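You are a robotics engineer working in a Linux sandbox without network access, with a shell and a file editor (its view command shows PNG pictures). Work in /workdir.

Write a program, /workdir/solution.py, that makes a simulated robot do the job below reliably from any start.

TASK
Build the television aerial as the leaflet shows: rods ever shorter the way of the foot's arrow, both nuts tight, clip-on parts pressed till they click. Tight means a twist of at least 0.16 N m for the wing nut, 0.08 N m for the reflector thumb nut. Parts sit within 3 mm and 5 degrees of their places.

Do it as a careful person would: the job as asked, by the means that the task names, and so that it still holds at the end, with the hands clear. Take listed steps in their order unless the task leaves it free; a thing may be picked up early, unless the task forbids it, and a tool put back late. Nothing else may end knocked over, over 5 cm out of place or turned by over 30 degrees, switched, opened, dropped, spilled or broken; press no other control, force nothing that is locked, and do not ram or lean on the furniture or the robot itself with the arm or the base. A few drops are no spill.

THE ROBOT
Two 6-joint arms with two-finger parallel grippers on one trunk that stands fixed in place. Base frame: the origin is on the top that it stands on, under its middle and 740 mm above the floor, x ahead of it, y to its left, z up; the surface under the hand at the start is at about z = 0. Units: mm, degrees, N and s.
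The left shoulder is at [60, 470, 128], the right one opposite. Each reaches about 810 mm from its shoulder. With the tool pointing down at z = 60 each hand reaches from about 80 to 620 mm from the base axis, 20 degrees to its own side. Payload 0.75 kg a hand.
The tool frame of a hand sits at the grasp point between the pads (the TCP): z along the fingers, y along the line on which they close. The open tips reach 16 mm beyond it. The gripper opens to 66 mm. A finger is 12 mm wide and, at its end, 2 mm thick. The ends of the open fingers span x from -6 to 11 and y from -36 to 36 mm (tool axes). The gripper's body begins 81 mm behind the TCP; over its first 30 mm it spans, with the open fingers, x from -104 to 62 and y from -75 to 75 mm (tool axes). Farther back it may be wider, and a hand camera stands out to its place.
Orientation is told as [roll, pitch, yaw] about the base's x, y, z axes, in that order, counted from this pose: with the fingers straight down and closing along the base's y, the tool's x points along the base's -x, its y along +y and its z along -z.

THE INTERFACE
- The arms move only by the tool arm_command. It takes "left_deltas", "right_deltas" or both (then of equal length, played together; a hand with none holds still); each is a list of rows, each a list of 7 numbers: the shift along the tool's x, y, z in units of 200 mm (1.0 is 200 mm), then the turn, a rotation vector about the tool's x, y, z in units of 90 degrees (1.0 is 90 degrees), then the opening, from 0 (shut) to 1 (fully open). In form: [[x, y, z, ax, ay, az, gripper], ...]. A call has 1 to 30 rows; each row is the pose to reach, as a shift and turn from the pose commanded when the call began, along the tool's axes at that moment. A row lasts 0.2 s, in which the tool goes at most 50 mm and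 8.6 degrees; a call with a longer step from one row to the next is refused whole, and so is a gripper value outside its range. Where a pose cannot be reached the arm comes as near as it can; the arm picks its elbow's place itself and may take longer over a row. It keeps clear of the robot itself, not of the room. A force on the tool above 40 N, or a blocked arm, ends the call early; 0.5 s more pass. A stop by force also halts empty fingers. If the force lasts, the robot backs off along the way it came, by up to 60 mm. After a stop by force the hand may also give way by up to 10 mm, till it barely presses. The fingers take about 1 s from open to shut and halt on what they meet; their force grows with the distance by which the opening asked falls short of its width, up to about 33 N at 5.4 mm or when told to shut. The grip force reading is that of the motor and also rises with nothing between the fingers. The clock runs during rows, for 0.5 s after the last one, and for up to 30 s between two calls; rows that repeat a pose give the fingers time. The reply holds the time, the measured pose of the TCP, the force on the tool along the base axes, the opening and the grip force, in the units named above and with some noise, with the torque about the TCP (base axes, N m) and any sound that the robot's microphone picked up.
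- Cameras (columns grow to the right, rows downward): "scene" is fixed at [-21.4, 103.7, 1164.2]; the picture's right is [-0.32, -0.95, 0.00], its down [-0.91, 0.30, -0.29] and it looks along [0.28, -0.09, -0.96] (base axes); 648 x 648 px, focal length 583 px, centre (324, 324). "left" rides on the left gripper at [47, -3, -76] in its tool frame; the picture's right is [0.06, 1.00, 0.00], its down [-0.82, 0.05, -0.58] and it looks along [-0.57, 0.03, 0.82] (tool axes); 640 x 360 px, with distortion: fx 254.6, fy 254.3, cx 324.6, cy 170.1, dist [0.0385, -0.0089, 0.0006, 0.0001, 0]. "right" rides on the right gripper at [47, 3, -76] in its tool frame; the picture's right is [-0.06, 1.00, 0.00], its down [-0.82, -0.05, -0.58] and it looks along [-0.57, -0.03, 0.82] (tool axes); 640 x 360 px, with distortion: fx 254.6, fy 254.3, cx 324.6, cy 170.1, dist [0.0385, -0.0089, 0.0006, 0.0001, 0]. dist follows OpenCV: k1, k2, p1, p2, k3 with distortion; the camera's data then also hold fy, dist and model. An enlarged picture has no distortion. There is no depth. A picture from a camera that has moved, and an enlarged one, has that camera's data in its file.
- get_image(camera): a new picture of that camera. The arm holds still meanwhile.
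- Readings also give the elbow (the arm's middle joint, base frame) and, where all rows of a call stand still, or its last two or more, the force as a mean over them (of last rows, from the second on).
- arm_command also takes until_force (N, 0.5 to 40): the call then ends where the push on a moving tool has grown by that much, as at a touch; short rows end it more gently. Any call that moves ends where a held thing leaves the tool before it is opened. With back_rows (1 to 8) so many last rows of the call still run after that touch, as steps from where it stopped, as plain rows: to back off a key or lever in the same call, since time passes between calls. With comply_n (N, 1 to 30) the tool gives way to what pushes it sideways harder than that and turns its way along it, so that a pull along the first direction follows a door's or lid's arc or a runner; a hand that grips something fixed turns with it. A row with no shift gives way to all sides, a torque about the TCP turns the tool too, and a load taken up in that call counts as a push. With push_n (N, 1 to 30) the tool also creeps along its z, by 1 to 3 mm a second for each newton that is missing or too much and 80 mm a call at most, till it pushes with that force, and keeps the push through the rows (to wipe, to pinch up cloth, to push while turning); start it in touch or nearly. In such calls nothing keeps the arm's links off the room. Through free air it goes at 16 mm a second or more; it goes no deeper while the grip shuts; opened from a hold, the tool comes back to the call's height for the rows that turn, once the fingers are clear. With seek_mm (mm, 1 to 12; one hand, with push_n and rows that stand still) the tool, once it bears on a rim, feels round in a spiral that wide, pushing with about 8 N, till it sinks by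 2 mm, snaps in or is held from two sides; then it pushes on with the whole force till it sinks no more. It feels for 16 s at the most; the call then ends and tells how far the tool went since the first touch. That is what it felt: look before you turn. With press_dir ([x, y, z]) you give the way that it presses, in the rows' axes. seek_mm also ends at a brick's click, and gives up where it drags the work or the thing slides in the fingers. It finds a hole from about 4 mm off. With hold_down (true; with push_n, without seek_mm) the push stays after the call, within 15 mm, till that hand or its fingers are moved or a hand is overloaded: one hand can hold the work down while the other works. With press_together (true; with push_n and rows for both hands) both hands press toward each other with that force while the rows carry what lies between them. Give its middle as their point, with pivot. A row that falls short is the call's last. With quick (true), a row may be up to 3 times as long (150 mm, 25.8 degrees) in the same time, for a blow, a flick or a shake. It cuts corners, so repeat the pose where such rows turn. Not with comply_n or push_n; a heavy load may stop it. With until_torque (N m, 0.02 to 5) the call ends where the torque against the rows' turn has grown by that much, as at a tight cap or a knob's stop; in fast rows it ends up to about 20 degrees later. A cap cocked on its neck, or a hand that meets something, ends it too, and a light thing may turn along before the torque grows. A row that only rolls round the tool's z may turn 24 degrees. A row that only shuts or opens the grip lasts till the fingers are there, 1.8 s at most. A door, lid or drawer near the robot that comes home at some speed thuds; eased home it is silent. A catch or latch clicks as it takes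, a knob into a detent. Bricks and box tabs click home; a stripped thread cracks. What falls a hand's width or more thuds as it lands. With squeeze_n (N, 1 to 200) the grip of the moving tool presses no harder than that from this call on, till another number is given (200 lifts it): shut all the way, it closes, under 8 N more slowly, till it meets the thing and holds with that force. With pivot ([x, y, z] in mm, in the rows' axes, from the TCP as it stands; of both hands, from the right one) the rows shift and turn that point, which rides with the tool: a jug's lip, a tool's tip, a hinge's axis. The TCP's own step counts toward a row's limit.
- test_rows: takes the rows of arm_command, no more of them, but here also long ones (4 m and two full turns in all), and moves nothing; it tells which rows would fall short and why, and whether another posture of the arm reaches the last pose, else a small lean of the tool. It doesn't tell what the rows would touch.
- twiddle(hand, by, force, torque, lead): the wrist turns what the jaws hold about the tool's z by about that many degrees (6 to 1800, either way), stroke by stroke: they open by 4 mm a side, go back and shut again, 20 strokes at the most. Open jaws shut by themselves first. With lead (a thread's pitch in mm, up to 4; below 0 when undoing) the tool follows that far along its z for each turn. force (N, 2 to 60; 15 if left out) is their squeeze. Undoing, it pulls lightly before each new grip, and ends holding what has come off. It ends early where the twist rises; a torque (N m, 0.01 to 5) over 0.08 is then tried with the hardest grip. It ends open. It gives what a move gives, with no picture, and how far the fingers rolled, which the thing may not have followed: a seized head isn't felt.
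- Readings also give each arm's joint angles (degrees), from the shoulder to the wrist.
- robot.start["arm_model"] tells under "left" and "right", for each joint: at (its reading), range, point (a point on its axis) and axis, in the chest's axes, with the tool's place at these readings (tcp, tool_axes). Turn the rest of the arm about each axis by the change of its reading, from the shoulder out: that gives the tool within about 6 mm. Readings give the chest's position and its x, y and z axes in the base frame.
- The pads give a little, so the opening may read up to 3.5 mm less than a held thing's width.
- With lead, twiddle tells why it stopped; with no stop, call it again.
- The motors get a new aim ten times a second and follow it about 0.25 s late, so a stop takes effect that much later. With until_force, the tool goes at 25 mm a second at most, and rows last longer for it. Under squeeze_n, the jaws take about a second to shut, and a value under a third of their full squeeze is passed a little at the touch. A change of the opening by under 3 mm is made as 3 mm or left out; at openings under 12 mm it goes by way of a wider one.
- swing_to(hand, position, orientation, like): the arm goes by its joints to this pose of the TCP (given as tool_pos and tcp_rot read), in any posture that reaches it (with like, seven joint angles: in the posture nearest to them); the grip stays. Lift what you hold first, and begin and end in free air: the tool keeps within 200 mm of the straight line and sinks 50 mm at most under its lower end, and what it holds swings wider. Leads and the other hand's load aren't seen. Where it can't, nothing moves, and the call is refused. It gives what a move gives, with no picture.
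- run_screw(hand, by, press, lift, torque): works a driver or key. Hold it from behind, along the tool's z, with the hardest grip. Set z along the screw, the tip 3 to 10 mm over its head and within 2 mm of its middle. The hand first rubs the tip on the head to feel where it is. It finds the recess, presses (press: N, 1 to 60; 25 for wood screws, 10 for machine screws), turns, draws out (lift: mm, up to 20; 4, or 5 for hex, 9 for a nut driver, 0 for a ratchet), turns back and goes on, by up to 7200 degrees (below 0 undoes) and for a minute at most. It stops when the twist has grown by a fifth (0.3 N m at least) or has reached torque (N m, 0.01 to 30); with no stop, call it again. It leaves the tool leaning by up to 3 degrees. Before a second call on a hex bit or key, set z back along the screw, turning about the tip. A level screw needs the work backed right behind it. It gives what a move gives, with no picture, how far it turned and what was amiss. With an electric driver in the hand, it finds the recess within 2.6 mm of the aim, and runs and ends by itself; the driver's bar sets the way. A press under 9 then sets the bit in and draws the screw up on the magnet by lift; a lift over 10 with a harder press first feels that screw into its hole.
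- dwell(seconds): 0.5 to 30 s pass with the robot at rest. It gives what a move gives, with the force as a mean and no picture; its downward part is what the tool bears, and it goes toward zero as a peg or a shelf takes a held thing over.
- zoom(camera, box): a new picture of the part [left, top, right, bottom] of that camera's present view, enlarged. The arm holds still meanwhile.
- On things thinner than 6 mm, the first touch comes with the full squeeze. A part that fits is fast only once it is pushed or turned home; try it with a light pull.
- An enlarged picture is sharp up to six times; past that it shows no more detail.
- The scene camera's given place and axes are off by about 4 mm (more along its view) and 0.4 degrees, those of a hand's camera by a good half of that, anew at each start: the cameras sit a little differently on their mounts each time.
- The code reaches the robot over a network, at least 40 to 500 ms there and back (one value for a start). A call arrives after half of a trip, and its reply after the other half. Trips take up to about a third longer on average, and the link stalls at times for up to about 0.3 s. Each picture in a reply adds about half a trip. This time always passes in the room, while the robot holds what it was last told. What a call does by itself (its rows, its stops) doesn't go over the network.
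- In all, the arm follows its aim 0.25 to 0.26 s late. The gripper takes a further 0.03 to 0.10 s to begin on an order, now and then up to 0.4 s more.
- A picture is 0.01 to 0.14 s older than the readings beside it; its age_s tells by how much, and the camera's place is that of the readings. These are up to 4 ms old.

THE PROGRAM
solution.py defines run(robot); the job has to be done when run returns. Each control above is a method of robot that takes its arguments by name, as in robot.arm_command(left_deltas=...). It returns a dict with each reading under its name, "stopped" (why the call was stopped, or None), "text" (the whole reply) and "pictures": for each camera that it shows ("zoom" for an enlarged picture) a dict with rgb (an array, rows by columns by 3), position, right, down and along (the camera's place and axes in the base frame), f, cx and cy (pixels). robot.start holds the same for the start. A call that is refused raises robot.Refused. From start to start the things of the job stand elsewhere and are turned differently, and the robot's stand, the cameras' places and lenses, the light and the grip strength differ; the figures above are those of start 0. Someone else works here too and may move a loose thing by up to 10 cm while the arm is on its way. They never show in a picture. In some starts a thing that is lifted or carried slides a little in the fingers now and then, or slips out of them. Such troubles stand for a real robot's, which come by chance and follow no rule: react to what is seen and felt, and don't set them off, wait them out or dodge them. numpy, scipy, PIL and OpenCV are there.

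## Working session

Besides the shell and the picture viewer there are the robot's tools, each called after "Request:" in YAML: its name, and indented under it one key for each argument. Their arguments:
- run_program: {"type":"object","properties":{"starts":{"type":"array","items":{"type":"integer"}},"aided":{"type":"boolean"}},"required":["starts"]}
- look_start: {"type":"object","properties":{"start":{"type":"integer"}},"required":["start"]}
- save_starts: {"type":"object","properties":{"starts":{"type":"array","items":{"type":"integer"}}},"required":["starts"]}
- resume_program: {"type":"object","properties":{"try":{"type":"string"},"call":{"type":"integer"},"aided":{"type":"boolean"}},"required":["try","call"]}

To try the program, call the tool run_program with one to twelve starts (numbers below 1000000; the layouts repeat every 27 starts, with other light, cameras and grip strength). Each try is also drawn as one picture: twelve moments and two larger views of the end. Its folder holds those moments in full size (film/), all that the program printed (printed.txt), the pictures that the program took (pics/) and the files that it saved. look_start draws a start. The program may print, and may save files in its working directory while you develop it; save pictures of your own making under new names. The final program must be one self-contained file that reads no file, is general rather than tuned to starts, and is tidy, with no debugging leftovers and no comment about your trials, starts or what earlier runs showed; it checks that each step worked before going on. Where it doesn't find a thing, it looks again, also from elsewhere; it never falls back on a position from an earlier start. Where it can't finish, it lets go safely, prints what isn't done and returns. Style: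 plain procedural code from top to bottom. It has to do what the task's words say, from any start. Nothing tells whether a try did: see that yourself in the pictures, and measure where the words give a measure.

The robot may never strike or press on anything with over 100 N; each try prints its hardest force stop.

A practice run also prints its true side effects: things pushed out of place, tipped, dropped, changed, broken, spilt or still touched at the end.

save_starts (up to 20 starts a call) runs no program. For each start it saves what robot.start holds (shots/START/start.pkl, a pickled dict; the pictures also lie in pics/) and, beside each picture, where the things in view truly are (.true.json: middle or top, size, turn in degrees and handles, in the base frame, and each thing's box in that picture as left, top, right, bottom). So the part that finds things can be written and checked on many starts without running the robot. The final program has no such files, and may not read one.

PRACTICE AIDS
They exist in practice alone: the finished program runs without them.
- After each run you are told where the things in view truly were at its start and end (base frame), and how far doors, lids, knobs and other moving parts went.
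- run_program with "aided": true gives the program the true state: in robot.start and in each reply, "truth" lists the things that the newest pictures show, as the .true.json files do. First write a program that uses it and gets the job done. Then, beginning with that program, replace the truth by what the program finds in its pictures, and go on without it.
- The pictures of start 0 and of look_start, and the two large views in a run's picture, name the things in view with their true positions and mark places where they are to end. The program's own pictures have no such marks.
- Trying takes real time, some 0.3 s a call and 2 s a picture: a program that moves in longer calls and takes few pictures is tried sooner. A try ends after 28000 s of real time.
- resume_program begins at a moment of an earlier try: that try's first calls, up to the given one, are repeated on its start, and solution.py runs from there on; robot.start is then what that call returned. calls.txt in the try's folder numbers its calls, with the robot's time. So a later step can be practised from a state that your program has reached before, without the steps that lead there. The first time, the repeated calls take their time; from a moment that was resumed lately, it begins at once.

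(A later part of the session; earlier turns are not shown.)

```bash
cd /workdir && ls && wc -l src/*.py tools/*.py exp/*.py
```

```text
cal005.pkl
dims.json
exp
pics
runs
shots
solution.py
src
start0
tools
  123 src/00_kin.py
   98 src/10_solids.py
  146 src/20_parts.py
  208 src/30_vision.py
   86 src/40_space.py
  255 src/50_arm.py
   87 src/60_look.py
   40 tools/ba.py
    8 tools/build.py
   15 tools/dev.py
   52 tools/fit005.py
   26 tools/mock.py
   18 tools/ortho.py
   17 tools/sheet.py
   12 tools/start1.py
   25 exp/collect.py
   46 exp/settle.py
 1262 total
```

```bash
cd /workdir && cat src/00_kin.py src/10_solids.py src/20_parts.py; cat dims.json
```

```text
import itertools
import cv2
import numpy as np
from scipy.spatial.transform import Rotation

# ---------------------------------------------------------------- poses (4 x 4, mm)

EX, EY, EZ = np.eye(3)


def unit(v):
    v = np.asarray(v, float)
    return v / max(np.linalg.norm(v), 1e-12)


def rot(axis, degrees):
    return cv2.Rodrigues(unit(axis) * np.radians(degrees))[0]


def rotvec(R):
    return Rotation.from_matrix(R[:3, :3]).as_rotvec()


def pose(p=(0, 0, 0), R=None):
    T = np.eye(4)
    T[:3, 3] = p
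    if R is not None:
        T[:3, :3] = R
    return T


def inv(T):
    return pose(-T[:3, :3].T @ T[:3, 3], T[:3, :3].T)


def apply(T, points):
    return np.asarray(points, float) @ T[:3, :3].T + T[:3, 3]


def shifted(T, v):
    return pose(v) @ T


def frame(p, y, z):
    """The pose at p with this z axis and a y axis as near to y as can be."""
    z = unit(z)
    x = unit(np.cross(y, z))
    return pose(p, np.column_stack([x, np.cross(z, x), z]))


def gap(A, B):
    """Distance (mm) and angle (degrees) between two poses."""
    cosine = (np.trace(A[:3, :3].T @ B[:3, :3]) - 1) / 2
    return np.linalg.norm(A[:3, 3] - B[:3, 3]), np.degrees(np.arccos(np.clip(cosine, -1, 1)))


def between(A, B, t):
    turn = cv2.Rodrigues(t * rotvec(A[:3, :3].T @ B[:3, :3]))[0]
    return pose(A[:3, 3] + t * (B[:3, 3] - A[:3, 3]), A[:3, :3] @ turn)


# ---------------------------------------------------------------- arm kinematics

HANDS = ("left", "right")
OTHER = {"left": "right", "right": "left"}
SIDE = {"left": -1, "right": 1}
SHOULDER = {"left": np.array([60.0, 470.0, 127.8]), "right": np.array([60.0, -470.0, 127.8])}
UPPER_ARM, FOREARM, WRIST_TO_TCP = np.array([60.0, 0.0, 300.0]), 300.0, 199.8
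JOINT_RANGE = np.array([[-120, 130], [-70, 68], [22, 165], [-110, 110], [8, 123], [-171, 171]], float)
FINGERS_DOWN = np.diag([-1.0, 1.0, -1.0])


def joint_turn(axis, degrees):
    """Turns about the y (1) or z (2) axis, for any array of angles."""
    i, j = (axis + 1) % 3, (axis + 2) % 3
    T = np.zeros(np.shape(degrees) + (4, 4))
    T[..., 3, 3] = T[..., axis, axis] = 1
    T[..., i, i] = T[..., j, j] = np.cos(np.radians(degrees))
    T[..., j, i] = np.sin(np.radians(degrees))
    T[..., i, j] = -T[..., j, i]
    return T


def links(hand, q):
    """The frames after each of the six joints, and last the tool's (q may hold many postures)."""
    s, q = SIDE[hand], np.asarray(q, float)
    steps = ((SHOULDER[hand], 2, s), (0, 1, 1), (UPPER_ARM, 1, 1), (EZ * FOREARM, 2, s), (0, 1, 1), (0, 2, s))
    T, out = np.eye(4), []
    for joint, (offset, axis, sign) in enumerate(steps):
        T = T @ pose(offset) @ joint_turn(axis, sign * q[..., joint])
        out.append(T)
    return out + [T @ pose(EZ * WRIST_TO_TCP)]


def posture(hand, T):
    """The elbow-up joint angles that put the tool at T (one pose or many)."""
    w = T[..., :3, 3] - WRIST_TO_TCP * T[..., :3, 2] - SHOULDER[hand]
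    upper, reach = np.linalg.norm(UPPER_ARM), np.linalg.norm(w, axis=-1)
    crank = np.degrees(np.arctan2(UPPER_ARM[0], UPPER_ARM[2]))
    bend = np.degrees(np.arccos(np.clip((reach ** 2 - upper ** 2 - FOREARM ** 2) / (2 * upper * FOREARM), -1, 1)))
    rise = np.degrees(np.arccos(np.clip((reach ** 2 + upper ** 2 - FOREARM ** 2) / (2 * upper * reach), -1, 1)))
    q1 = np.degrees(np.arctan2(w[..., 1], w[..., 0]))
    q2 = np.degrees(np.arctan2(np.hypot(w[..., 0], w[..., 1]), w[..., 2])) - rise - crank
    q3 = bend + crank
    W = joint_turn(1, -q2 - q3) @ joint_turn(2, -q1) @ T
    q4 = np.degrees(np.arctan2(W[..., 1, 2], W[..., 0, 2]))
    q5 = np.degrees(np.arccos(np.clip(W[..., 2, 2], -1, 1)))
    q6 = np.degrees(np.arctan2(W[..., 2, 1], -W[..., 2, 0]))
    return np.stack([SIDE[hand] * q1, q2, q3, SIDE[hand] * q4, q5, SIDE[hand] * q6], -1)


def joint_room(q):
    """How many degrees the posture keeps from the ends of the working range."""
    return np.minimum(q - JOINT_RANGE[:, 0], JOINT_RANGE[:, 1] - q).min(-1)


def tool_pose(position, angles):
    return pose(position, Rotation.from_euler("xyz", angles, degrees=True).as_matrix() @ FINGERS_DOWN)


def tool_angles(T):
    return Rotation.from_matrix(T[:3, :3] @ FINGERS_DOWN).as_euler("xyz", degrees=True)


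# ---------------------------------------------------------------- shapes: unions of convex solids

def loft(a, b, colour, smooth=False, caps=True):
    """The convex solid between two polygons with matching corners."""
    a, b = np.array(a, float), np.array(b, float)
    centre, n = np.vstack([a, b]).mean(0), len(a)
    a2, b2 = np.roll(a, -1, 0), np.roll(b, -1, 0)
    normals = np.vstack([np.cross(b2 - a, b - a2), np.cross(a, a2).sum(0), np.cross(b, b2).sum(0)])
    on = np.vstack([(a + b + a2 + b2) / 4, a.mean(0), b.mean(0)])
    normals *= np.sign(np.sum(normals * (on - centre), 1))[:, None] / np.linalg.norm(normals, axis=1)[:, None]
    edges = [(a[i], b[i], normals[i], normals[(i - 1) % n], smooth) for i in range(n)]
    if caps:
        edges += [(a[i], a2[i], normals[i], normals[n], False) for i in range(n)]
        edges += [(b[i], b2[i], normals[i], normals[n + 1], False) for i in range(n)]
    return {"planes": np.column_stack([normals, np.sum(normals * on, 1)]), "edges": edges,
            "corners": np.vstack([a, b]), "colour": colour}


def prism(outline, axis, low, high, colour):
    """An outline in the other two axes, drawn out along axis 0, 1 or 2."""
    return loft(np.insert(np.array(outline, float), axis, low, 1),
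                np.insert(np.array(outline, float), axis, high, 1), colour)


def span(size):
    return (-size / 2, size / 2) if np.isscalar(size) else size


def block(x, y, z, colour):
    """A box; each extent is a centred size or a (low, high) pair."""
    (x0, x1), (y0, y1) = span(x), span(y)
    return prism([(x0, y0), (x1, y0), (x1, y1), (x0, y1)], 2, *span(z), colour)


def circle(centre, axis, diameter, sides):
    u = unit(np.cross(axis, EY if abs(unit(axis)[1]) < 0.9 else EX))
    angles = np.arange(sides)[:, None] * 2 * np.pi / sides
    return np.array(centre) + diameter / 2 * (np.cos(angles) * u + np.sin(angles) * np.cross(unit(axis), u))


def tube(p, q, diameter, colour, end=None, sides=16, caps=True):
    axis = np.subtract(q, p)
    return loft(circle(p, axis, diameter, sides), circle(q, axis, end or diameter, sides), colour, sides > 6, caps)


def post(x, z0, z1, diameter, colour, end=None, sides=20):
    return tube((x, 0, z0), (x, 0, z1), diameter, colour, end, sides)


def mark(outline, normal):
    """A closed line drawn on a face."""
    outline, normal = np.array(outline, float), np.array(normal, float)
    return {"edges": [(p, q, normal, normal, False) for p, q in zip(outline, np.roll(outline, -1, 0))]}


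def hole(x, z, diameter, facing=1):
    return mark(circle((x, 0, z), EZ, diameter, 16), EZ * facing)


def mirrored(make):
    return [piece for s in (1, -1) for piece in make(s)]


def depth_outside(shape, points):
    """For each point, about how far it lies outside each solid (below zero: inside)."""
    planes = shape["planes"]
    return np.maximum.reduceat(points @ planes[:, :3].T - planes[:, 3], shape["first"], axis=1)


def make_shape(pieces, step=0.7):
    """Joins solids and marks and samples their edges; seams in a flush face are no edges."""
    solids = [s for s in pieces if "planes" in s]
    edges = [(*e, s.get("colour")) for s in pieces for e in s["edges"]]
    shape = {"solids": solids, "planes": np.vstack([s["planes"] for s in solids]),
             "first": np.cumsum([0] + [len(s["planes"]) for s in solids[:-1]]),
             "corners": np.vstack([s["corners"] for s in solids])}
    p, q, na, nb, smooth, colour = (np.array(column) for column in zip(*edges))
    counts = np.maximum(1, np.round(np.linalg.norm(q - p, axis=1) / step).astype(int))
    index = np.repeat(np.arange(len(edges)), counts)
    share = np.concatenate([(np.arange(n) + 0.5) / n for n in counts])
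    points = p[index] + share[:, None] * (q - p)[index]

    def covered(offsets):
        chunks = np.array_split(points + offsets[index], 1 + len(points) // 2000)
        return np.concatenate([depth_outside(shape, c).min(1) < 0 for c in chunks])

    past_a, past_b = covered(0.1 * na - 0.05 * nb), covered(0.1 * nb - 0.05 * na)
    real = np.where(covered(0.1 * (na + nb)), past_a != past_b, ~past_a & ~past_b)
    index, share, points = index[real], share[real], points[real]
    along = (q - p) / np.linalg.norm(q - p, axis=1)[:, None]
    shape.update(points=points, along=along[index], na=na[index], nb=nb[index], smooth=smooth[index],
                 colour=colour[index], edge=index, share=share, ends=(p, q))
    shape["probes"] = points[np.unique(np.round(points / 3.0), axis=0, return_index=True)[1]]
    shape["low"], shape["high"] = shape["corners"].min(0), shape["corners"].max(0)
    shape["centre"] = (shape["low"] + shape["high"]) / 2
    shape["radius"] = np.linalg.norm(shape["corners"] - shape["centre"], axis=1).max()
    return shape

# ---------------------------------------------------------------- the kit (x: the way of the arrow, z: up)

RODS = {"red": (200, -55), "orange": (188, 44), "yellow": (176, 84),
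        "green": (164, 124), "blue": (152, 164), "white": (140, 202)}  # length, place on the boom
STUD_AT, DIPOLE_AT = -170, -120


def channel(x, width, leg, web, colour, gap=None):
    """An upturned U that straddles the boom; z = 0 is where it lies on the boom."""
    inner, outer = (gap or P('ch_in', 15.6)) / 2, width / 2
    return [block(x, width, (0, web), colour)] + mirrored(lambda s: [prism(
        [(s * inner, 0), (s * outer, 0), (s * outer, -leg), (s * (inner + P('ch_cw', 1.5)), -leg),
         (s * inner, P('ch_ch', 1.5) - leg)], 0, *span(x), colour)])


def walls(x, y, wall, z, colour):
    return mirrored(lambda s: [block(sorted((s * x / 2, s * (x / 2 - wall))), y, z, colour),
                               block(x - 2 * wall, sorted((s * y / 2, s * (y / 2 - wall))), z, colour)])


def rod_pieces(colour):
    half, height = RODS[colour][0] / 2, P('rod_z', 7.5)
    return channel(14, P('rod_w', 21.6), P('rod_leg', 12.0), P('rod_top', 13.0), colour) + [
        tube((0, -half, height), (0, half, height), P('rod_d', 5.0), "metal", sides=12)]


def foot_pieces():
    top, outer, inner = P('foot_t', 10.0), P('sock_o', 30.6), P('sock_i', 22.6)
    arrow = [(P('ar0', 50.0), -4), (P('ar1', 80.0), -4), (P('ar1', 80.0), -P('ar2', 11.0)), (P('ar3', 100.0), 0),
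             (P('ar1', 80.0), P('ar2', 11.0)), (P('ar1', 80.0), 4), (P('ar0', 50.0), 4)]
    across = P('sock_c', 26.6)
    return [block(240, 110, (0, top), "dark"), mark([(x, y, top) for x, y in arrow], EZ)] + mirrored(
        lambda s: [block(sorted((s * inner / 2, s * outer / 2)), across, (top, 40), "black"),
                   block(across, sorted((s * inner / 2, s * outer / 2)), (top, 40), "black")])


def mast_pieces():
    low, seat, rim = P('mast_low', 92.0), P('mast_seat', 96.0), P('mast_rim', 102.0)
    width, inner = P('mast_w', 21.6), P('mast_in', 15.6)
    return [block(20, 20, (0, low), "metal"), block(64, width, (low, seat), "black"),
            post(0, seat, P('mast_top', 121.0), P('bolt_d', 4.6), "metal", sides=10)] + mirrored(
        lambda s: [block(64, sorted((s * inner / 2, s * width / 2)), (seat, rim), "black")])


def boom_pieces():
    pegs = [P('p0', -120.0), P('p1', -55.0), P('p2', 44.0), P('p3', 84.0), P('p4', 124.0), P('p5', 164.0), P('p6', 202.0)]
    return [block(420, 15, (-15, 0), "metal"), hole(0, 0, P('boom_hole', 6.0)), hole(0, -15, P('boom_hole', 6.0), -1),
            post(P('stud', -170.0), 0, P('stud_h', 9.5), P('stud_d', 3.6), "metal", sides=10)] + [
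        post(x, 0, P('peg_h', 2.2), P('peg_d', 3.6), "metal", sides=10) for x in pegs]


def clamp_pieces():
    web = P('cl_web', 3.0)
    return channel(30, P('cl_w', 21.6), P('cl_leg', 8.0), web, "metal") + [
        hole(0, web, P('cl_hole', 6.0)), hole(0, 0, P('cl_hole', 6.0), -1)]


def wing_nut_pieces():
    wing = [(P('w0x', 6.0), P('w0z', 2.0)), (P('w1x', 17.0), P('w1z', 9.0)), (P('w2x', 18.0), P('w2z', 17.0)),
            (P('w3x', 11.0), P('w3z', 17.0)), (P('w4x', 5.0), P('w4z', 9.0))]
    hub = P('hub_h', 9.0)
    return [post(0, 0, hub, P('hub_d', 13.6), "metal"), hole(0, hub, P('w_hole', 5.4)), hole(0, 0, P('w_hole', 5.4), -1)] + mirrored(
        lambda s: [prism([(s * x, z) for x, z in wing], 1, *span(P('wing_t', 3.0)), "metal")])


def reflector_pieces():
    back, web, width = P('rf_back', -40.0), P('rf_web', 3.0), P('rf_w', 21.6)
    bars = (P('rf_z0', 15.0), P('rf_z1', 48.0), P('rf_z2', 80.0))
    x = P('rf_x', -34.0)
    return channel((back, P('rf_front', 10.0)), width, P('rf_leg', 11.0), web, "black") + [
        block((P('rf_p0', -40.0), P('rf_p1', -28.0)), P('rf_pw', 14.0), (web, P('rf_top', 89.0)), "black"),
        hole(0, web, P('rf_hole', 4.8))] + [
        tube((x, -125, z), (x, 125, z), P('rf_d', 6.0), "metal", sides=12) for z in bars]


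def thumb_nut_pieces():
    collar = P('th_c', 4.0)
    return [post(0, 0, collar, P('th_cd', 11.0), "brass"), post(0, collar, P('th_h', 14.0), P('th_d', 15.7), "brass"),
            hole(0, P('th_h', 14.0), P('th_hole', 4.4)), hole(0, 0, P('th_hole', 4.4), -1)]


def dipole_pieces():
    floor, rim, z, x, reach = P('dp_floor', 6.0), P('dp_rim', 24.0), P('dp_z', 11.0), P('dp_x', 11.0), P('dp_r', 102.0)
    bend = [(x * np.cos(a), reach + x * np.sin(a), z) for a in np.radians([0, 45, 90, 135, 180])]
    path = [(x, 22, z)] + bend + [(-x, 22, z)]
    loop = mirrored(lambda s: [tube(np.multiply(p, (1, s, 1)), np.multiply(q, (1, s, 1)), P('dp_d', 6.0), "metal", sides=10,
                                    caps=False) for p, q in zip(path, path[1:])])
    return (channel(P('dp_l', 30.0), P('dp_w', 21.6), P('dp_leg', 12.0), P('dp_web', 3.0), "black")
            + [block(38, 44, (P('dp_web', 3.0), floor), "black")] + walls(38, 44, P('dp_wall', 3.0), (floor, rim), "black") + loop)


def balun_pieces():
    board, nut, neck = P('bl_t', 1.6), P('bl_hex', 12.0), P('bl_neck', 27.0)
    hexagon = [(P('bl_hd', 6.4) * np.cos(a), P('bl_hd', 6.4) * np.sin(a)) for a in np.radians(np.arange(6) * 60)]
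    return [block(P('bl_x', 31.0), P('bl_y', 37.0), (0, board), "board"), prism(hexagon, 2, board, nut, "metal"),
            post(0, nut, neck, P('bl_d', 9.4), "brass"), post(0, neck, P('bl_top', 31.0), P('bl_d', 9.4), "brass", end=P('bl_e', 4.0))] + mirrored(
        lambda s: [block(P('bl_cx', 12.0), sorted((s * P('bl_c0', 9.5), s * P('bl_c1', 15.0))), (board, P('bl_cz', 5.6)), "dark")])


def lid_pieces():
    top, skirt = P('ld_top', 3.0), P('ld_skirt', 7.0)
    x, y = P('ld_x', 43.0), P('ld_y', 49.0)
    return [block(x, y, (0, top), "grey"), hole(0, top, P('ld_hole', 10.4)), hole(0, 0, P('ld_hole', 10.4), -1)] + walls(
        x, y, 2, (-skirt, 0), "grey")


def cap_pieces():
    d, h = P('cap_d', 16.0), P('cap_h', 15.0)
    return [post(0, 0, h, d, "red"), post(0, h, P('cap_top', 17.0), d, "red", end=P('cap_e', 12.0)), hole(0, 0, P('cap_hole', 10.0), -1)]


def finger_pieces(s):
    """One finger, with y = 0 at its pad."""
    def section(z, x0, x1, y0, y1):
        return [(x0, s * y0, z), (x1, s * y0, z), (x1, s * y1, z), (x0, s * y1, z)]

    tip = section(P('f_z', 16.0), P('f_x0', -2.5), P('f_x1', 7.5), P('f_y0', 0.0), P('f_y1', 1.2))
    middle = section(-30, P('g_x0', -19.0), P('g_x1', 21.5), P('g_y0', 4.0), P('g_y1', 19.0))
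    knuckle = section(-50, -29, 30, 5.5, 26)
    return [loft(tip, middle, "black"), loft(middle, knuckle, "black"),
            loft(knuckle, section(-81, -25, 25, 7, 27), "black")]


def board_pieces():
    top, w = P('rest_top', 20.0), P('rest_w', 14.0)
    rests = [((P('rk0', 240.0), P('rk1', 445.0)), P('rky', 45.0)), ((P('dr0', -338.0), P('dr1', -302.0)), P('dry', 20.0)),
             ((P('rr0', -423.0), P('rr1', -367.0)), P('dry', 20.0))]
    x, y, a, b, c, h = P('mh_x', -255.0), P('mh_y', -112.0), P('mh_a', 11.0), P('mh_b', 17.0), P('mh_c', 9.0), P('mh_h', 18.0)
    holder = mirrored(lambda s: [block(sorted((x + s * a, x + s * b)), (y - c, y + c), (8, h), "wood"),
                                 block((x - c, x + c), sorted((y + s * a, y + s * b)), (8, h), "wood")])
    return [block(P('bd_x', 900.0), P('bd_y', 340.0), (0, 8), "mat")] + holder + [
        block(along, (at - w / 2, at + w / 2), (8, top), "wood") for along, at in rests]


def leaflet_pieces():
    """The card on its stand; it faces -y."""
    return [prism([(0, 6), (153, 260), (153, 0), (0, 0)], 0, -210, 210, "white")]


PIECES = {"board": board_pieces, "leaflet": leaflet_pieces, "foot": foot_pieces, "mast": mast_pieces,
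          "boom": boom_pieces, "clamp": clamp_pieces,
          "wing nut": wing_nut_pieces, "reflector": reflector_pieces, "thumb nut": thumb_nut_pieces,
          "dipole": dipole_pieces, "balun": balun_pieces, "lid": lid_pieces, "cap": cap_pieces}
SHAPES = {name: make_shape(pieces(), 2.0 if name in ("board", "leaflet") else 0.7) for name, pieces in PIECES.items()}
SHAPES.update({colour: make_shape(rod_pieces(colour)) for colour in RODS})
{"g_x1": 18.23317968282601, "g_y0": 2.654287531438574, "f_x0": -1.3878453772433534, "f_x1": 8.73691577519864, "f_y0": -0.36997141009986945, "f_y1": 0.23832275173887774, "g_x0": -14.903472344666934, "g_y1": 19.674459952760696, "rest_top": 20, "rest_w": 14, "rk0": 240, "rk1": 445, "rky": 45, "dr0": -338, "dr1": -302, "dry": 20, "rr0": -423, "rr1": -367, "mh_x": -255, "mh_y": -111.5, "mh_a": 11, "mh_b": 16.6, "mh_c": 9, "mh_h": 18, "bd_x": 899.4, "bd_y": 339.4, "foot_t": 11.7, "sock_o": 30.6, "sock_i": 22.9, "ar0": 50, "ar1": 80, "ar2": 11, "ar3": 100, "sock_c": 26.2, "p0": -120, "p1": -55, "p2": 44, "p3": 84, "p4": 124, "p5": 164, "p6": 202, "boom_hole": 5.5, "stud": -170, "stud_h": 9.3, "stud_d": 3.8, "peg_h": 2, "peg_d": 3.6, "cl_web": 3, "cl_w": 22, "cl_leg": 8, "ch_in": 15.5, "ch_cw": 1.7, "ch_ch": 1.7, "cl_hole": 5.5, "rf_back": -40, "rf_web": 3.7, "rf_w": 22, "rf_z0": 14, "rf_z1": 47, "rf_z2": 80, "rf_x": -34, "rf_front": 10, "rf_leg": 12, "rf_p0": -40, "rf_p1": -28, "rf_pw": 14.6, "rf_top": 88.5, "rf_hole": 4.4, "rf_d": 5.9, "bl_t": 1.8, "bl_hex": 11.5, "bl_neck": 26.6, "bl_hd": 6.5, "bl_x": 31.2, "bl_y": 37.1, "bl_d": 9.4, "bl_top": 31, "bl_e": 4.2, "bl_cx": 11.7, "bl_c0": 10, "bl_c1": 15.8, "bl_cz": 5.5, "mast_low": 92, "mast_seat": 96, "mast_rim": 102, "mast_w": 22, "mast_in": 15.5, "mast_top": 121, "bolt_d": 4.4, "w0x": 6, "w0z":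 1.5, "w1x": 17, "w1z": 8.3, "w2x": 18, "w2z": 16, "w3x": 11, "w3z": 17, "w4x": 5, "w4z": 9, "hub_h": 9, "hub_d": 13.8, "w_hole": 5.6, "wing_t": 3, "rod_z": 8.7, "rod_w": 21.9, "rod_leg": 12, "rod_top": 12.8, "rod_d": 5.7, "th_c": 4, "th_cd": 11, "th_h": 14, "th_d": 16.1, "th_hole": 4.5, "dp_floor": 7, "dp_rim": 24, "dp_z": 11.5, "dp_x": 11, "dp_r": 102, "dp_d": 5.8, "dp_l": 30, "dp_w": 22, "dp_leg": 12, "dp_web": 3.5, "dp_wall": 3, "ld_top": 2.4, "ld_skirt": 7.4, "ld_x": 43.1, "ld_y": 49.1, "ld_hole": 10.3, "cap_d": 16, "cap_h": 14.9, "cap_top": 17, "cap_e": 11.6, "cap_hole": 10.0}
```

```bash
cd /workdir && cat src/30_vision.py src/40_space.py
```

```text
# ---------------------------------------------------------------- seeing: fit the edges of known shapes to pictures
# A body is a dict with a pose "T" and a "shape"; a camera is a dict with a pose "T".

def camera_pose(picture):
    axes = np.column_stack([picture["right"], picture["down"], picture["along"]])
    return pose(picture["position"], Rotation.from_matrix(axes).as_matrix())


def make_view(picture, camera):
    image = cv2.GaussianBlur(np.asarray(picture["rgb"], np.float32), (0, 0), 0.8)
    slope = np.linalg.norm(image[::3, 2::3][:, :-1] - image[::3, :-2:3][:, :-1], axis=2) / 2
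    grain = np.median(slope / (image[::3, 2::3][:, :-1].mean(2) + 30))
    return {"camera": camera, "f": picture["f"], "centre": np.array([picture["cx"], picture["cy"]]) - 0.5,
            "image": image, "size": np.array(image.shape[1::-1]), "faint": max(0.008, 2.0 * grain)}


def project(view, points):
    """Pixels of points that are given in the camera's frame."""
    return view["centre"] + view["f"] * points[..., :2] / np.maximum(points[..., 2:], 1e-3)


def hidden(points, eye, body, grow):
    """Which of the points (room frame) the body hides from the eye."""
    back = inv(body["T"])
    points, eye, shape = apply(back, points), apply(back, eye), body["shape"]
    rays = points - eye
    share = np.clip((shape["centre"] - eye) @ rays.T / np.sum(rays * rays, 1), 0, 1)
    near = np.linalg.norm(eye + share[:, None] * rays - shape["centre"], axis=1) < shape["radius"] + grow + 1
    out = np.zeros(len(points), bool)
    if near.any():
        normals, offsets = shape["planes"][:, :3].astype(np.float32), (shape["planes"][:, 3] + grow).astype(np.float32)
        start = points[near].astype(np.float32) @ normals.T - offsets
        fall = start - (normals @ eye.astype(np.float32) - offsets)
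        cross = start / np.where(np.abs(fall) < 1e-6, np.float32(1e-6), fall)
        enter = np.maximum.reduceat(np.where(fall >= 0, cross, np.float32(0)), shape["first"], axis=1)
        leave = np.minimum.reduceat(np.where(fall < 0, cross, np.float32(1)), shape["first"], axis=1)
        out[near] = np.any(np.minimum(leave, 1) > np.maximum(enter, 0), axis=1)
    return out


def outline(view, body, others=(), most=300, border=4):
    """The body's visible edge samples: their indices, pixels, normals in the picture and depths."""
    shape = body["shape"]
    M = inv(view["camera"]["T"]) @ body["T"]
    eye = inv(M)[:3, 3]
    rays = eye - shape["points"]
    fa, fb = np.einsum("ij,ij->i", rays, shape["na"]) > 0, np.einsum("ij,ij->i", rays, shape["nb"]) > 0
    index = np.flatnonzero(np.where(shape["smooth"], fa != fb, fa | fb))
    local = apply(M, shape["points"][index])
    pixels = project(view, local)
    tangents = project(view, local + 0.1 * shape["along"][index] @ M[:3, :3].T) - pixels
    length = np.linalg.norm(tangents, axis=1)
    keep = (local[:, 2] > 20) & np.all((pixels > border) & (pixels < view["size"] - 1 - border), 1)
    keep = np.flatnonzero(keep & (length * local[:, 2] > 0.025 * view["f"]))
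    keep = keep[::1 + len(keep) // (2 * most)]
    points, eye = apply(body["T"], shape["points"][index[keep]]), view["camera"]["T"][:3, 3]
    free = ~hidden(points, eye, body, -0.06)
    for other in [*others, *view.get("blind", ())]:
        if other is not body and free.any():
            free[free] = ~hidden(points[free], eye, other, other.get("halo", -0.3))
    keep = keep[free]
    keep = keep[np.unique(np.linspace(0, len(keep) - 1, min(most, len(keep))).astype(int))]
    normals = tangents[keep, ::-1] * [1, -1] / length[keep, None]
    return index[keep], pixels[keep], normals, local[keep, 2]


def edges_across(view, pixels, normals, reach):
    """The four strongest edges along each normal: their offsets and strengths (0 to 1)."""
    steps = np.arange(-reach - 2, reach + 3, dtype=np.float32)
    aside = np.array([-2.5, 0, 2.5])[None, :, None, None] * (normals[:, ::-1] * [1, -1])[:, None, None, :]
    grid = pixels[:, None, None, :] + aside + steps[None, None, :, None] * normals[:, None, None, :]
    profile = cv2.remap(view["image"], grid.reshape(-1, len(steps), 2).astype(np.float32), None, cv2.INTER_LINEAR,
                        borderMode=cv2.BORDER_REPLICATE).reshape(len(pixels), 3, len(steps), 3).mean(1)
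    slope = np.linalg.norm(profile[:, 2:] - profile[:, :-2], axis=2) / 2
    before, here, after = slope[:, :-2], slope[:, 1:-1], slope[:, 2:]
    contrast = np.where((here >= before) & (here > after), here / (profile[:, 2:-2].mean(2) + 30), 0)
    offsets = steps[2:-2] + (after - before) / np.maximum(2 * (2 * here - before - after), 1e-6)
    best = np.argsort(-contrast, axis=1)[:, :4]
    contrast = np.take_along_axis(contrast, best, 1)
    strength = contrast ** 2 / (contrast ** 2 + (2 * view["faint"]) ** 2)
    return np.take_along_axis(offsets, best, 1), strength * (0.5 + 0.5 * contrast / (contrast[:, :1] + 1e-6))


def edge_maps(view, shrink):
    """For eight directions, how near each pixel of the shrunk picture is to an edge with that normal."""
    if ("edges", shrink) not in view:
        image = cv2.resize(view["image"], None, fx=1 / shrink, fy=1 / shrink, interpolation=cv2.INTER_AREA)
        level = 8 * (cv2.blur(image, (3, 3)).mean(2) + 30)
        gx, gy = cv2.Sobel(image, cv2.CV_32F, 1, 0), cv2.Sobel(image, cv2.CV_32F, 0, 1)
        c, s = (gx * gx - gy * gy).sum(2) / level ** 2, 2 * (gx * gy).sum(2) / level ** 2
        power = np.hypot(c, s) + 1e-9
        strength = power / (power + (2.5 * view["faint"] * shrink ** 0.5) ** 2)
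        strength *= power / cv2.dilate(power, np.ones((3, 3)))
        maps = []
        for angle in np.arange(8) * np.pi / 4:
            response = strength * np.maximum((c * float(np.cos(angle)) + s * float(np.sin(angle))) / power, 0) ** 2
            near = np.maximum(response, 0.8 * cv2.dilate(response, np.ones((3, 3))))
            maps.append(np.maximum(near, 0.45 * cv2.dilate(response, np.ones((5, 5)))))
        view["edges", shrink] = np.array(maps, np.float32)
    return view["edges", shrink]


def slide_scores(maps, layers, pixels, reach):
    """The mean of the maps under the pixels, for every shift of up to reach pixels."""
    total = np.zeros((2 * reach + 1, 2 * reach + 1), np.float32)
    height, width = maps.shape[1:]
    for layer, (u, v) in zip(layers.tolist(), np.round(pixels).astype(int).tolist()):
        u0, v0, u1, v1 = max(u - reach, 0), max(v - reach, 0), min(u + reach + 1, width), min(v + reach + 1, height)
        if u1 > u0 and v1 > v0:
            total[v0 - v + reach:v1 - v + reach, u0 - u + reach:u1 - u + reach] += maps[layer, v0:v1, u0:u1]
    return total / max(len(pixels), 1)


def directions(normals):
    return np.round(np.arctan2(normals[:, 1], normals[:, 0]) * 8 / np.pi).astype(int) % 8


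def best_shift(view, pixels, normals, reach):
    """The shift of up to reach pixels that lays the samples on edges best."""
    shrink = 2 if reach < 40 else 3 if reach < 90 else 4
    small = int(reach / shrink) + 1
    scores = slide_scores(edge_maps(view, shrink), directions(normals), (pixels + 0.5) / shrink - 0.5, small)
    steps = np.arange(-small, small + 1)
    scores -= 0.06 * np.hypot(*np.meshgrid(steps, steps)) / small
    v, u = np.unravel_index(np.argmax(scores), scores.shape)
    return np.array([steps[u], steps[v]]) * shrink


def cross_matrix(v):
    return np.array([[0, -v[2], v[1]], [v[2], 0, -v[0]], [-v[1], v[0], 0]])


def tie(a, b, mm, degrees, relative=None):
    """What is known beforehand: b stays at its pose relative to a (or to the room) within so much."""
    if relative is None:
        relative = b["T"].copy() if a is None else inv(a["T"]) @ b["T"]
    return a, b, relative, 1 / np.concatenate([np.broadcast_to(mm, 3), np.radians(np.broadcast_to(degrees, 3))])


def solve_poses(matches, ties, free, blur):
    """One Gauss-Newton step on the free poses; edges count by how near they are, on the scale blur."""
    slot = {id(node): slice(6 * i, 6 * i + 6) for i, node in enumerate(free)}
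    H, g = 1e-9 * np.eye(6 * len(free)), np.zeros(6 * len(free))

    def add(terms, residual, weight):
        terms = [(slot[id(node)], J) for node, J in terms if id(node) in slot]
        for rows, J in terms:
            g[rows] += J.T @ (weight * residual)
            for columns, K in terms:
                H[rows, columns] += J.T @ (weight[:, None] * K)

    for m in matches:
        view, body, normals = m["view"], m["body"], m["normals"]
        M = inv(view["camera"]["T"]) @ body["T"]
        local = apply(M, m["points"])
        scale = view["f"] / local[:, 2]
        miss = np.sum(project(view, local) * normals, 1)[:, None] - m["at"]
        sigma = np.hypot(0.6, 0.08 * scale)
        off = miss if m["guide"] is None else m["guide"][:, None] - m["at"]
        odds = m["strength"] * np.exp(-0.5 * (off / np.maximum(sigma, blur * m["reach"])[:, None]) ** 2)
        residual = np.sum(odds * miss, 1) / (odds.sum(1) + 1e-9)
        m.update(guide=None, weight=odds.sum(1) / (odds.sum(1) + 0.15), residual=residual, sigma=sigma)
        G = scale[:, None] * np.column_stack([normals, -np.sum(normals * local[:, :2], 1) / local[:, 2]])
        B = G @ M[:3, :3]
        weight = m["weight"] / (9 * np.maximum(sigma, 0.5 * blur * m["reach"]) ** 2)
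        add([(body, np.hstack([B, np.cross(m["points"], B)])), (view["camera"], np.hstack([-G, np.cross(G, local)]))],
            residual, weight)
        m["terms"] = (B, G, local, weight)
    for a, b, relative, stiffness in ties:
        error = inv(relative if a is None else a["T"] @ relative) @ b["T"]
        back = inv(relative)
        R = back[:3, :3]
        lever = np.block([[R, cross_matrix(back[:3, 3]) @ R], [np.zeros((3, 3)), R]])
        add([(b, np.eye(6)), (a, -lever)], np.concatenate([error[:3, 3], rotvec(error)]), stiffness ** 2)
    step = -np.linalg.solve(H, g)
    for node in free:
        d = step[slot[id(node)]]
        node["T"] = node["T"] @ pose(d[:3], cv2.Rodrigues(d[3:])[0])
    return H


def fit(views, bodies, free, ties, others=(), search=0.0, rounds=(10, 5, 3), most=300):
    """Moves the free bodies and cameras till the bodies' edges lie on the pictures' edges.

    With search (mm), each body is first slid over each picture by up to that much.
    Notes in each body which share of its edges was "matched", out of how many "seen"."""
    others = list(others) + [b for b in bodies if not any(b is o for o in others)]
    for turn, reach in enumerate(rounds):
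        matches = []
        for view, body in itertools.product(views, bodies):
            index, pixels, normals, depths = outline(view, body, others, most)
            if len(index) < 8:
                continue
            if search and turn == 0:
                pixels = pixels + best_shift(view, pixels, normals, search * view["f"] / np.median(depths))
            offsets, strength = edges_across(view, pixels, normals, reach)
            guide = np.sum(pixels * normals, 1)
            matches.append({"view": view, "body": body, "points": body["shape"]["points"][index], "index": index,
                            "normals": normals, "at": guide[:, None] + offsets, "strength": strength,
                            "guide": guide, "reach": reach})
        for blur in (0.5, 0.4, 0.3, 0.2):
            information = solve_poses(matches, ties, free, blur)
    for body in bodies:
        weights = np.concatenate([m["weight"] for m in matches if m["body"] is body] + [[]])
        body["seen"], body["matched"] = len(weights), np.mean(weights > 0.5) if len(weights) else 0.0
    return information, matches



# ---------------------------------------------------------------- the room, and what would touch what

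WORLD = {}                             # name -> body, for all that stands on the bench
ARM = {hand: {} for hand in HANDS}     # what is known of each arm
FINGERS = {s: make_shape(finger_pieces(s)) for s in (1, -1)}
FINGERTIPS = {s: make_shape(finger_pieces(s)[:1]) for s in (1, -1)}
PALM = make_shape([block(46, 152, (-108, -70), "black"), block((20, 57), 26, (-88, -66), "black"),
                   block((-105, -20), 54, (-132, -90), "black"), post(0, -235, -105, 76, "black", sides=8)], 5.0)
UPPER_LINK = make_shape([tube((0, 0, 60), (0, 0, 300), 84, "black", sides=8),
                         tube((-20, 0, 300), (100, 0, 300), 100, "black", sides=8)], 15.0)
LOWER_LINK = make_shape([tube((0, 0, 0), (0, 0, 215), 70, "black", sides=8)], 10.0)
ARM_BASE = make_shape([post(0, 0, 14, 220, "black", sides=8), post(0, 14, 80, 144, "black", sides=8),
                       post(0, 80, 165, 130, "black", sides=8), block((-195, -60), 105, (0, 78), "black")], 5.0)
TRUNK = make_shape([post(0, 0, 55, 115, "black", sides=8), tube((0, 0, 30), (-150, 0, 760), 70, "black", sides=8)], 10.0)
WALLS = make_shape([block((-900, -835), (-700, 500), (0, 900), "white"), block(1800, (440, 500), (0, 900), "white")], 100.0)


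def body_at(T, shape, **more):
    return {"T": T, "shape": shape, **more}


def fixtures():
    """What stands in the way besides the things on the bench."""
    out = [body_at(pose(), TRUNK)] + [body_at(pose(SHOULDER[hand] * [1, 1, 0]), ARM_BASE) for hand in HANDS]
    return out + ([body_at(WORLD["board"]["T"], WALLS)] if "board" in WORLD else [])


def finger_bodies(T, width, shapes=FINGERS):
    return [body_at(T @ pose(EY * s * width / 2), shape) for s, shape in shapes.items()]


def link_bodies(hand, q):
    frames = links(hand, q)
    return [body_at(frames[1], UPPER_LINK), body_at(frames[2], LOWER_LINK)]


def arm_bodies(hand):
    """The arm as it stands now, without what it holds."""
    arm = ARM[hand]
    return finger_bodies(arm["T"], arm["width"]) + [body_at(arm["T"], PALM)] + link_bodies(hand, arm["q"])


def standing(*but):
    """The things on the bench that no hand holds, but for the named ones."""
    held = [arm["held"] for arm in ARM.values()]
    return [body for name, body in WORLD.items() if name not in but and name not in held]


def middle(body):
    return apply(body["T"], body["shape"]["centre"])


def lowest(body):
    return (body["shape"]["corners"] @ body["T"][2, :3]).min() + body["T"][2, 3]


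def clearance(movers, obstacles, enough):
    """The least gap between the two lists of bodies (below zero: overlap), told up to enough."""
    least = enough
    if not obstacles:
        return least
    centres = np.array([middle(b) for b in obstacles])
    radii = np.array([b["shape"]["radius"] for b in obstacles])
    for mover in movers:
        apart = np.linalg.norm(centres - middle(mover), axis=1) - radii - mover["shape"]["radius"]
        for i in np.flatnonzero(apart < enough):
            for a, b in ((mover, obstacles[i]), (obstacles[i], mover)):
                shape, reach = b["shape"], max(least, 0)
                points = apply(inv(b["T"]) @ a["T"], a["shape"]["probes"])
                points = points[np.all((points > shape["low"] - reach) & (points < shape["high"] + reach), 1)]
                if len(points):
                    least = min(least, depth_outside(shape, points).min())
    return least


def hand_fits(hand, T, width, obstacles, margin, bulk=None):
    """Whether the fingers at T keep the margin, and the rest of the arm a wider one."""
    bulk = margin + 6 if bulk is None else bulk
    q = joints_for(hand, T)
    fingers, palm, (upper, lower) = finger_bodies(T, width), body_at(T, PALM), link_bodies(hand, q)
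    return (joint_room(q) > 0 and min(map(lowest, fingers)) > min(margin, 0.8) and lowest(palm) > bulk
            and clearance(fingers, obstacles, margin) >= margin and clearance([palm], obstacles, bulk) >= bulk
            and clearance([upper, lower], [b for b in obstacles if b["shape"] is not ARM_BASE], bulk) >= bulk
            and (q[4] < 60 or clearance([palm], [lower], 5) >= 5) and (q[2] < 130 or clearance([palm], [upper], 5) >= 5))
```

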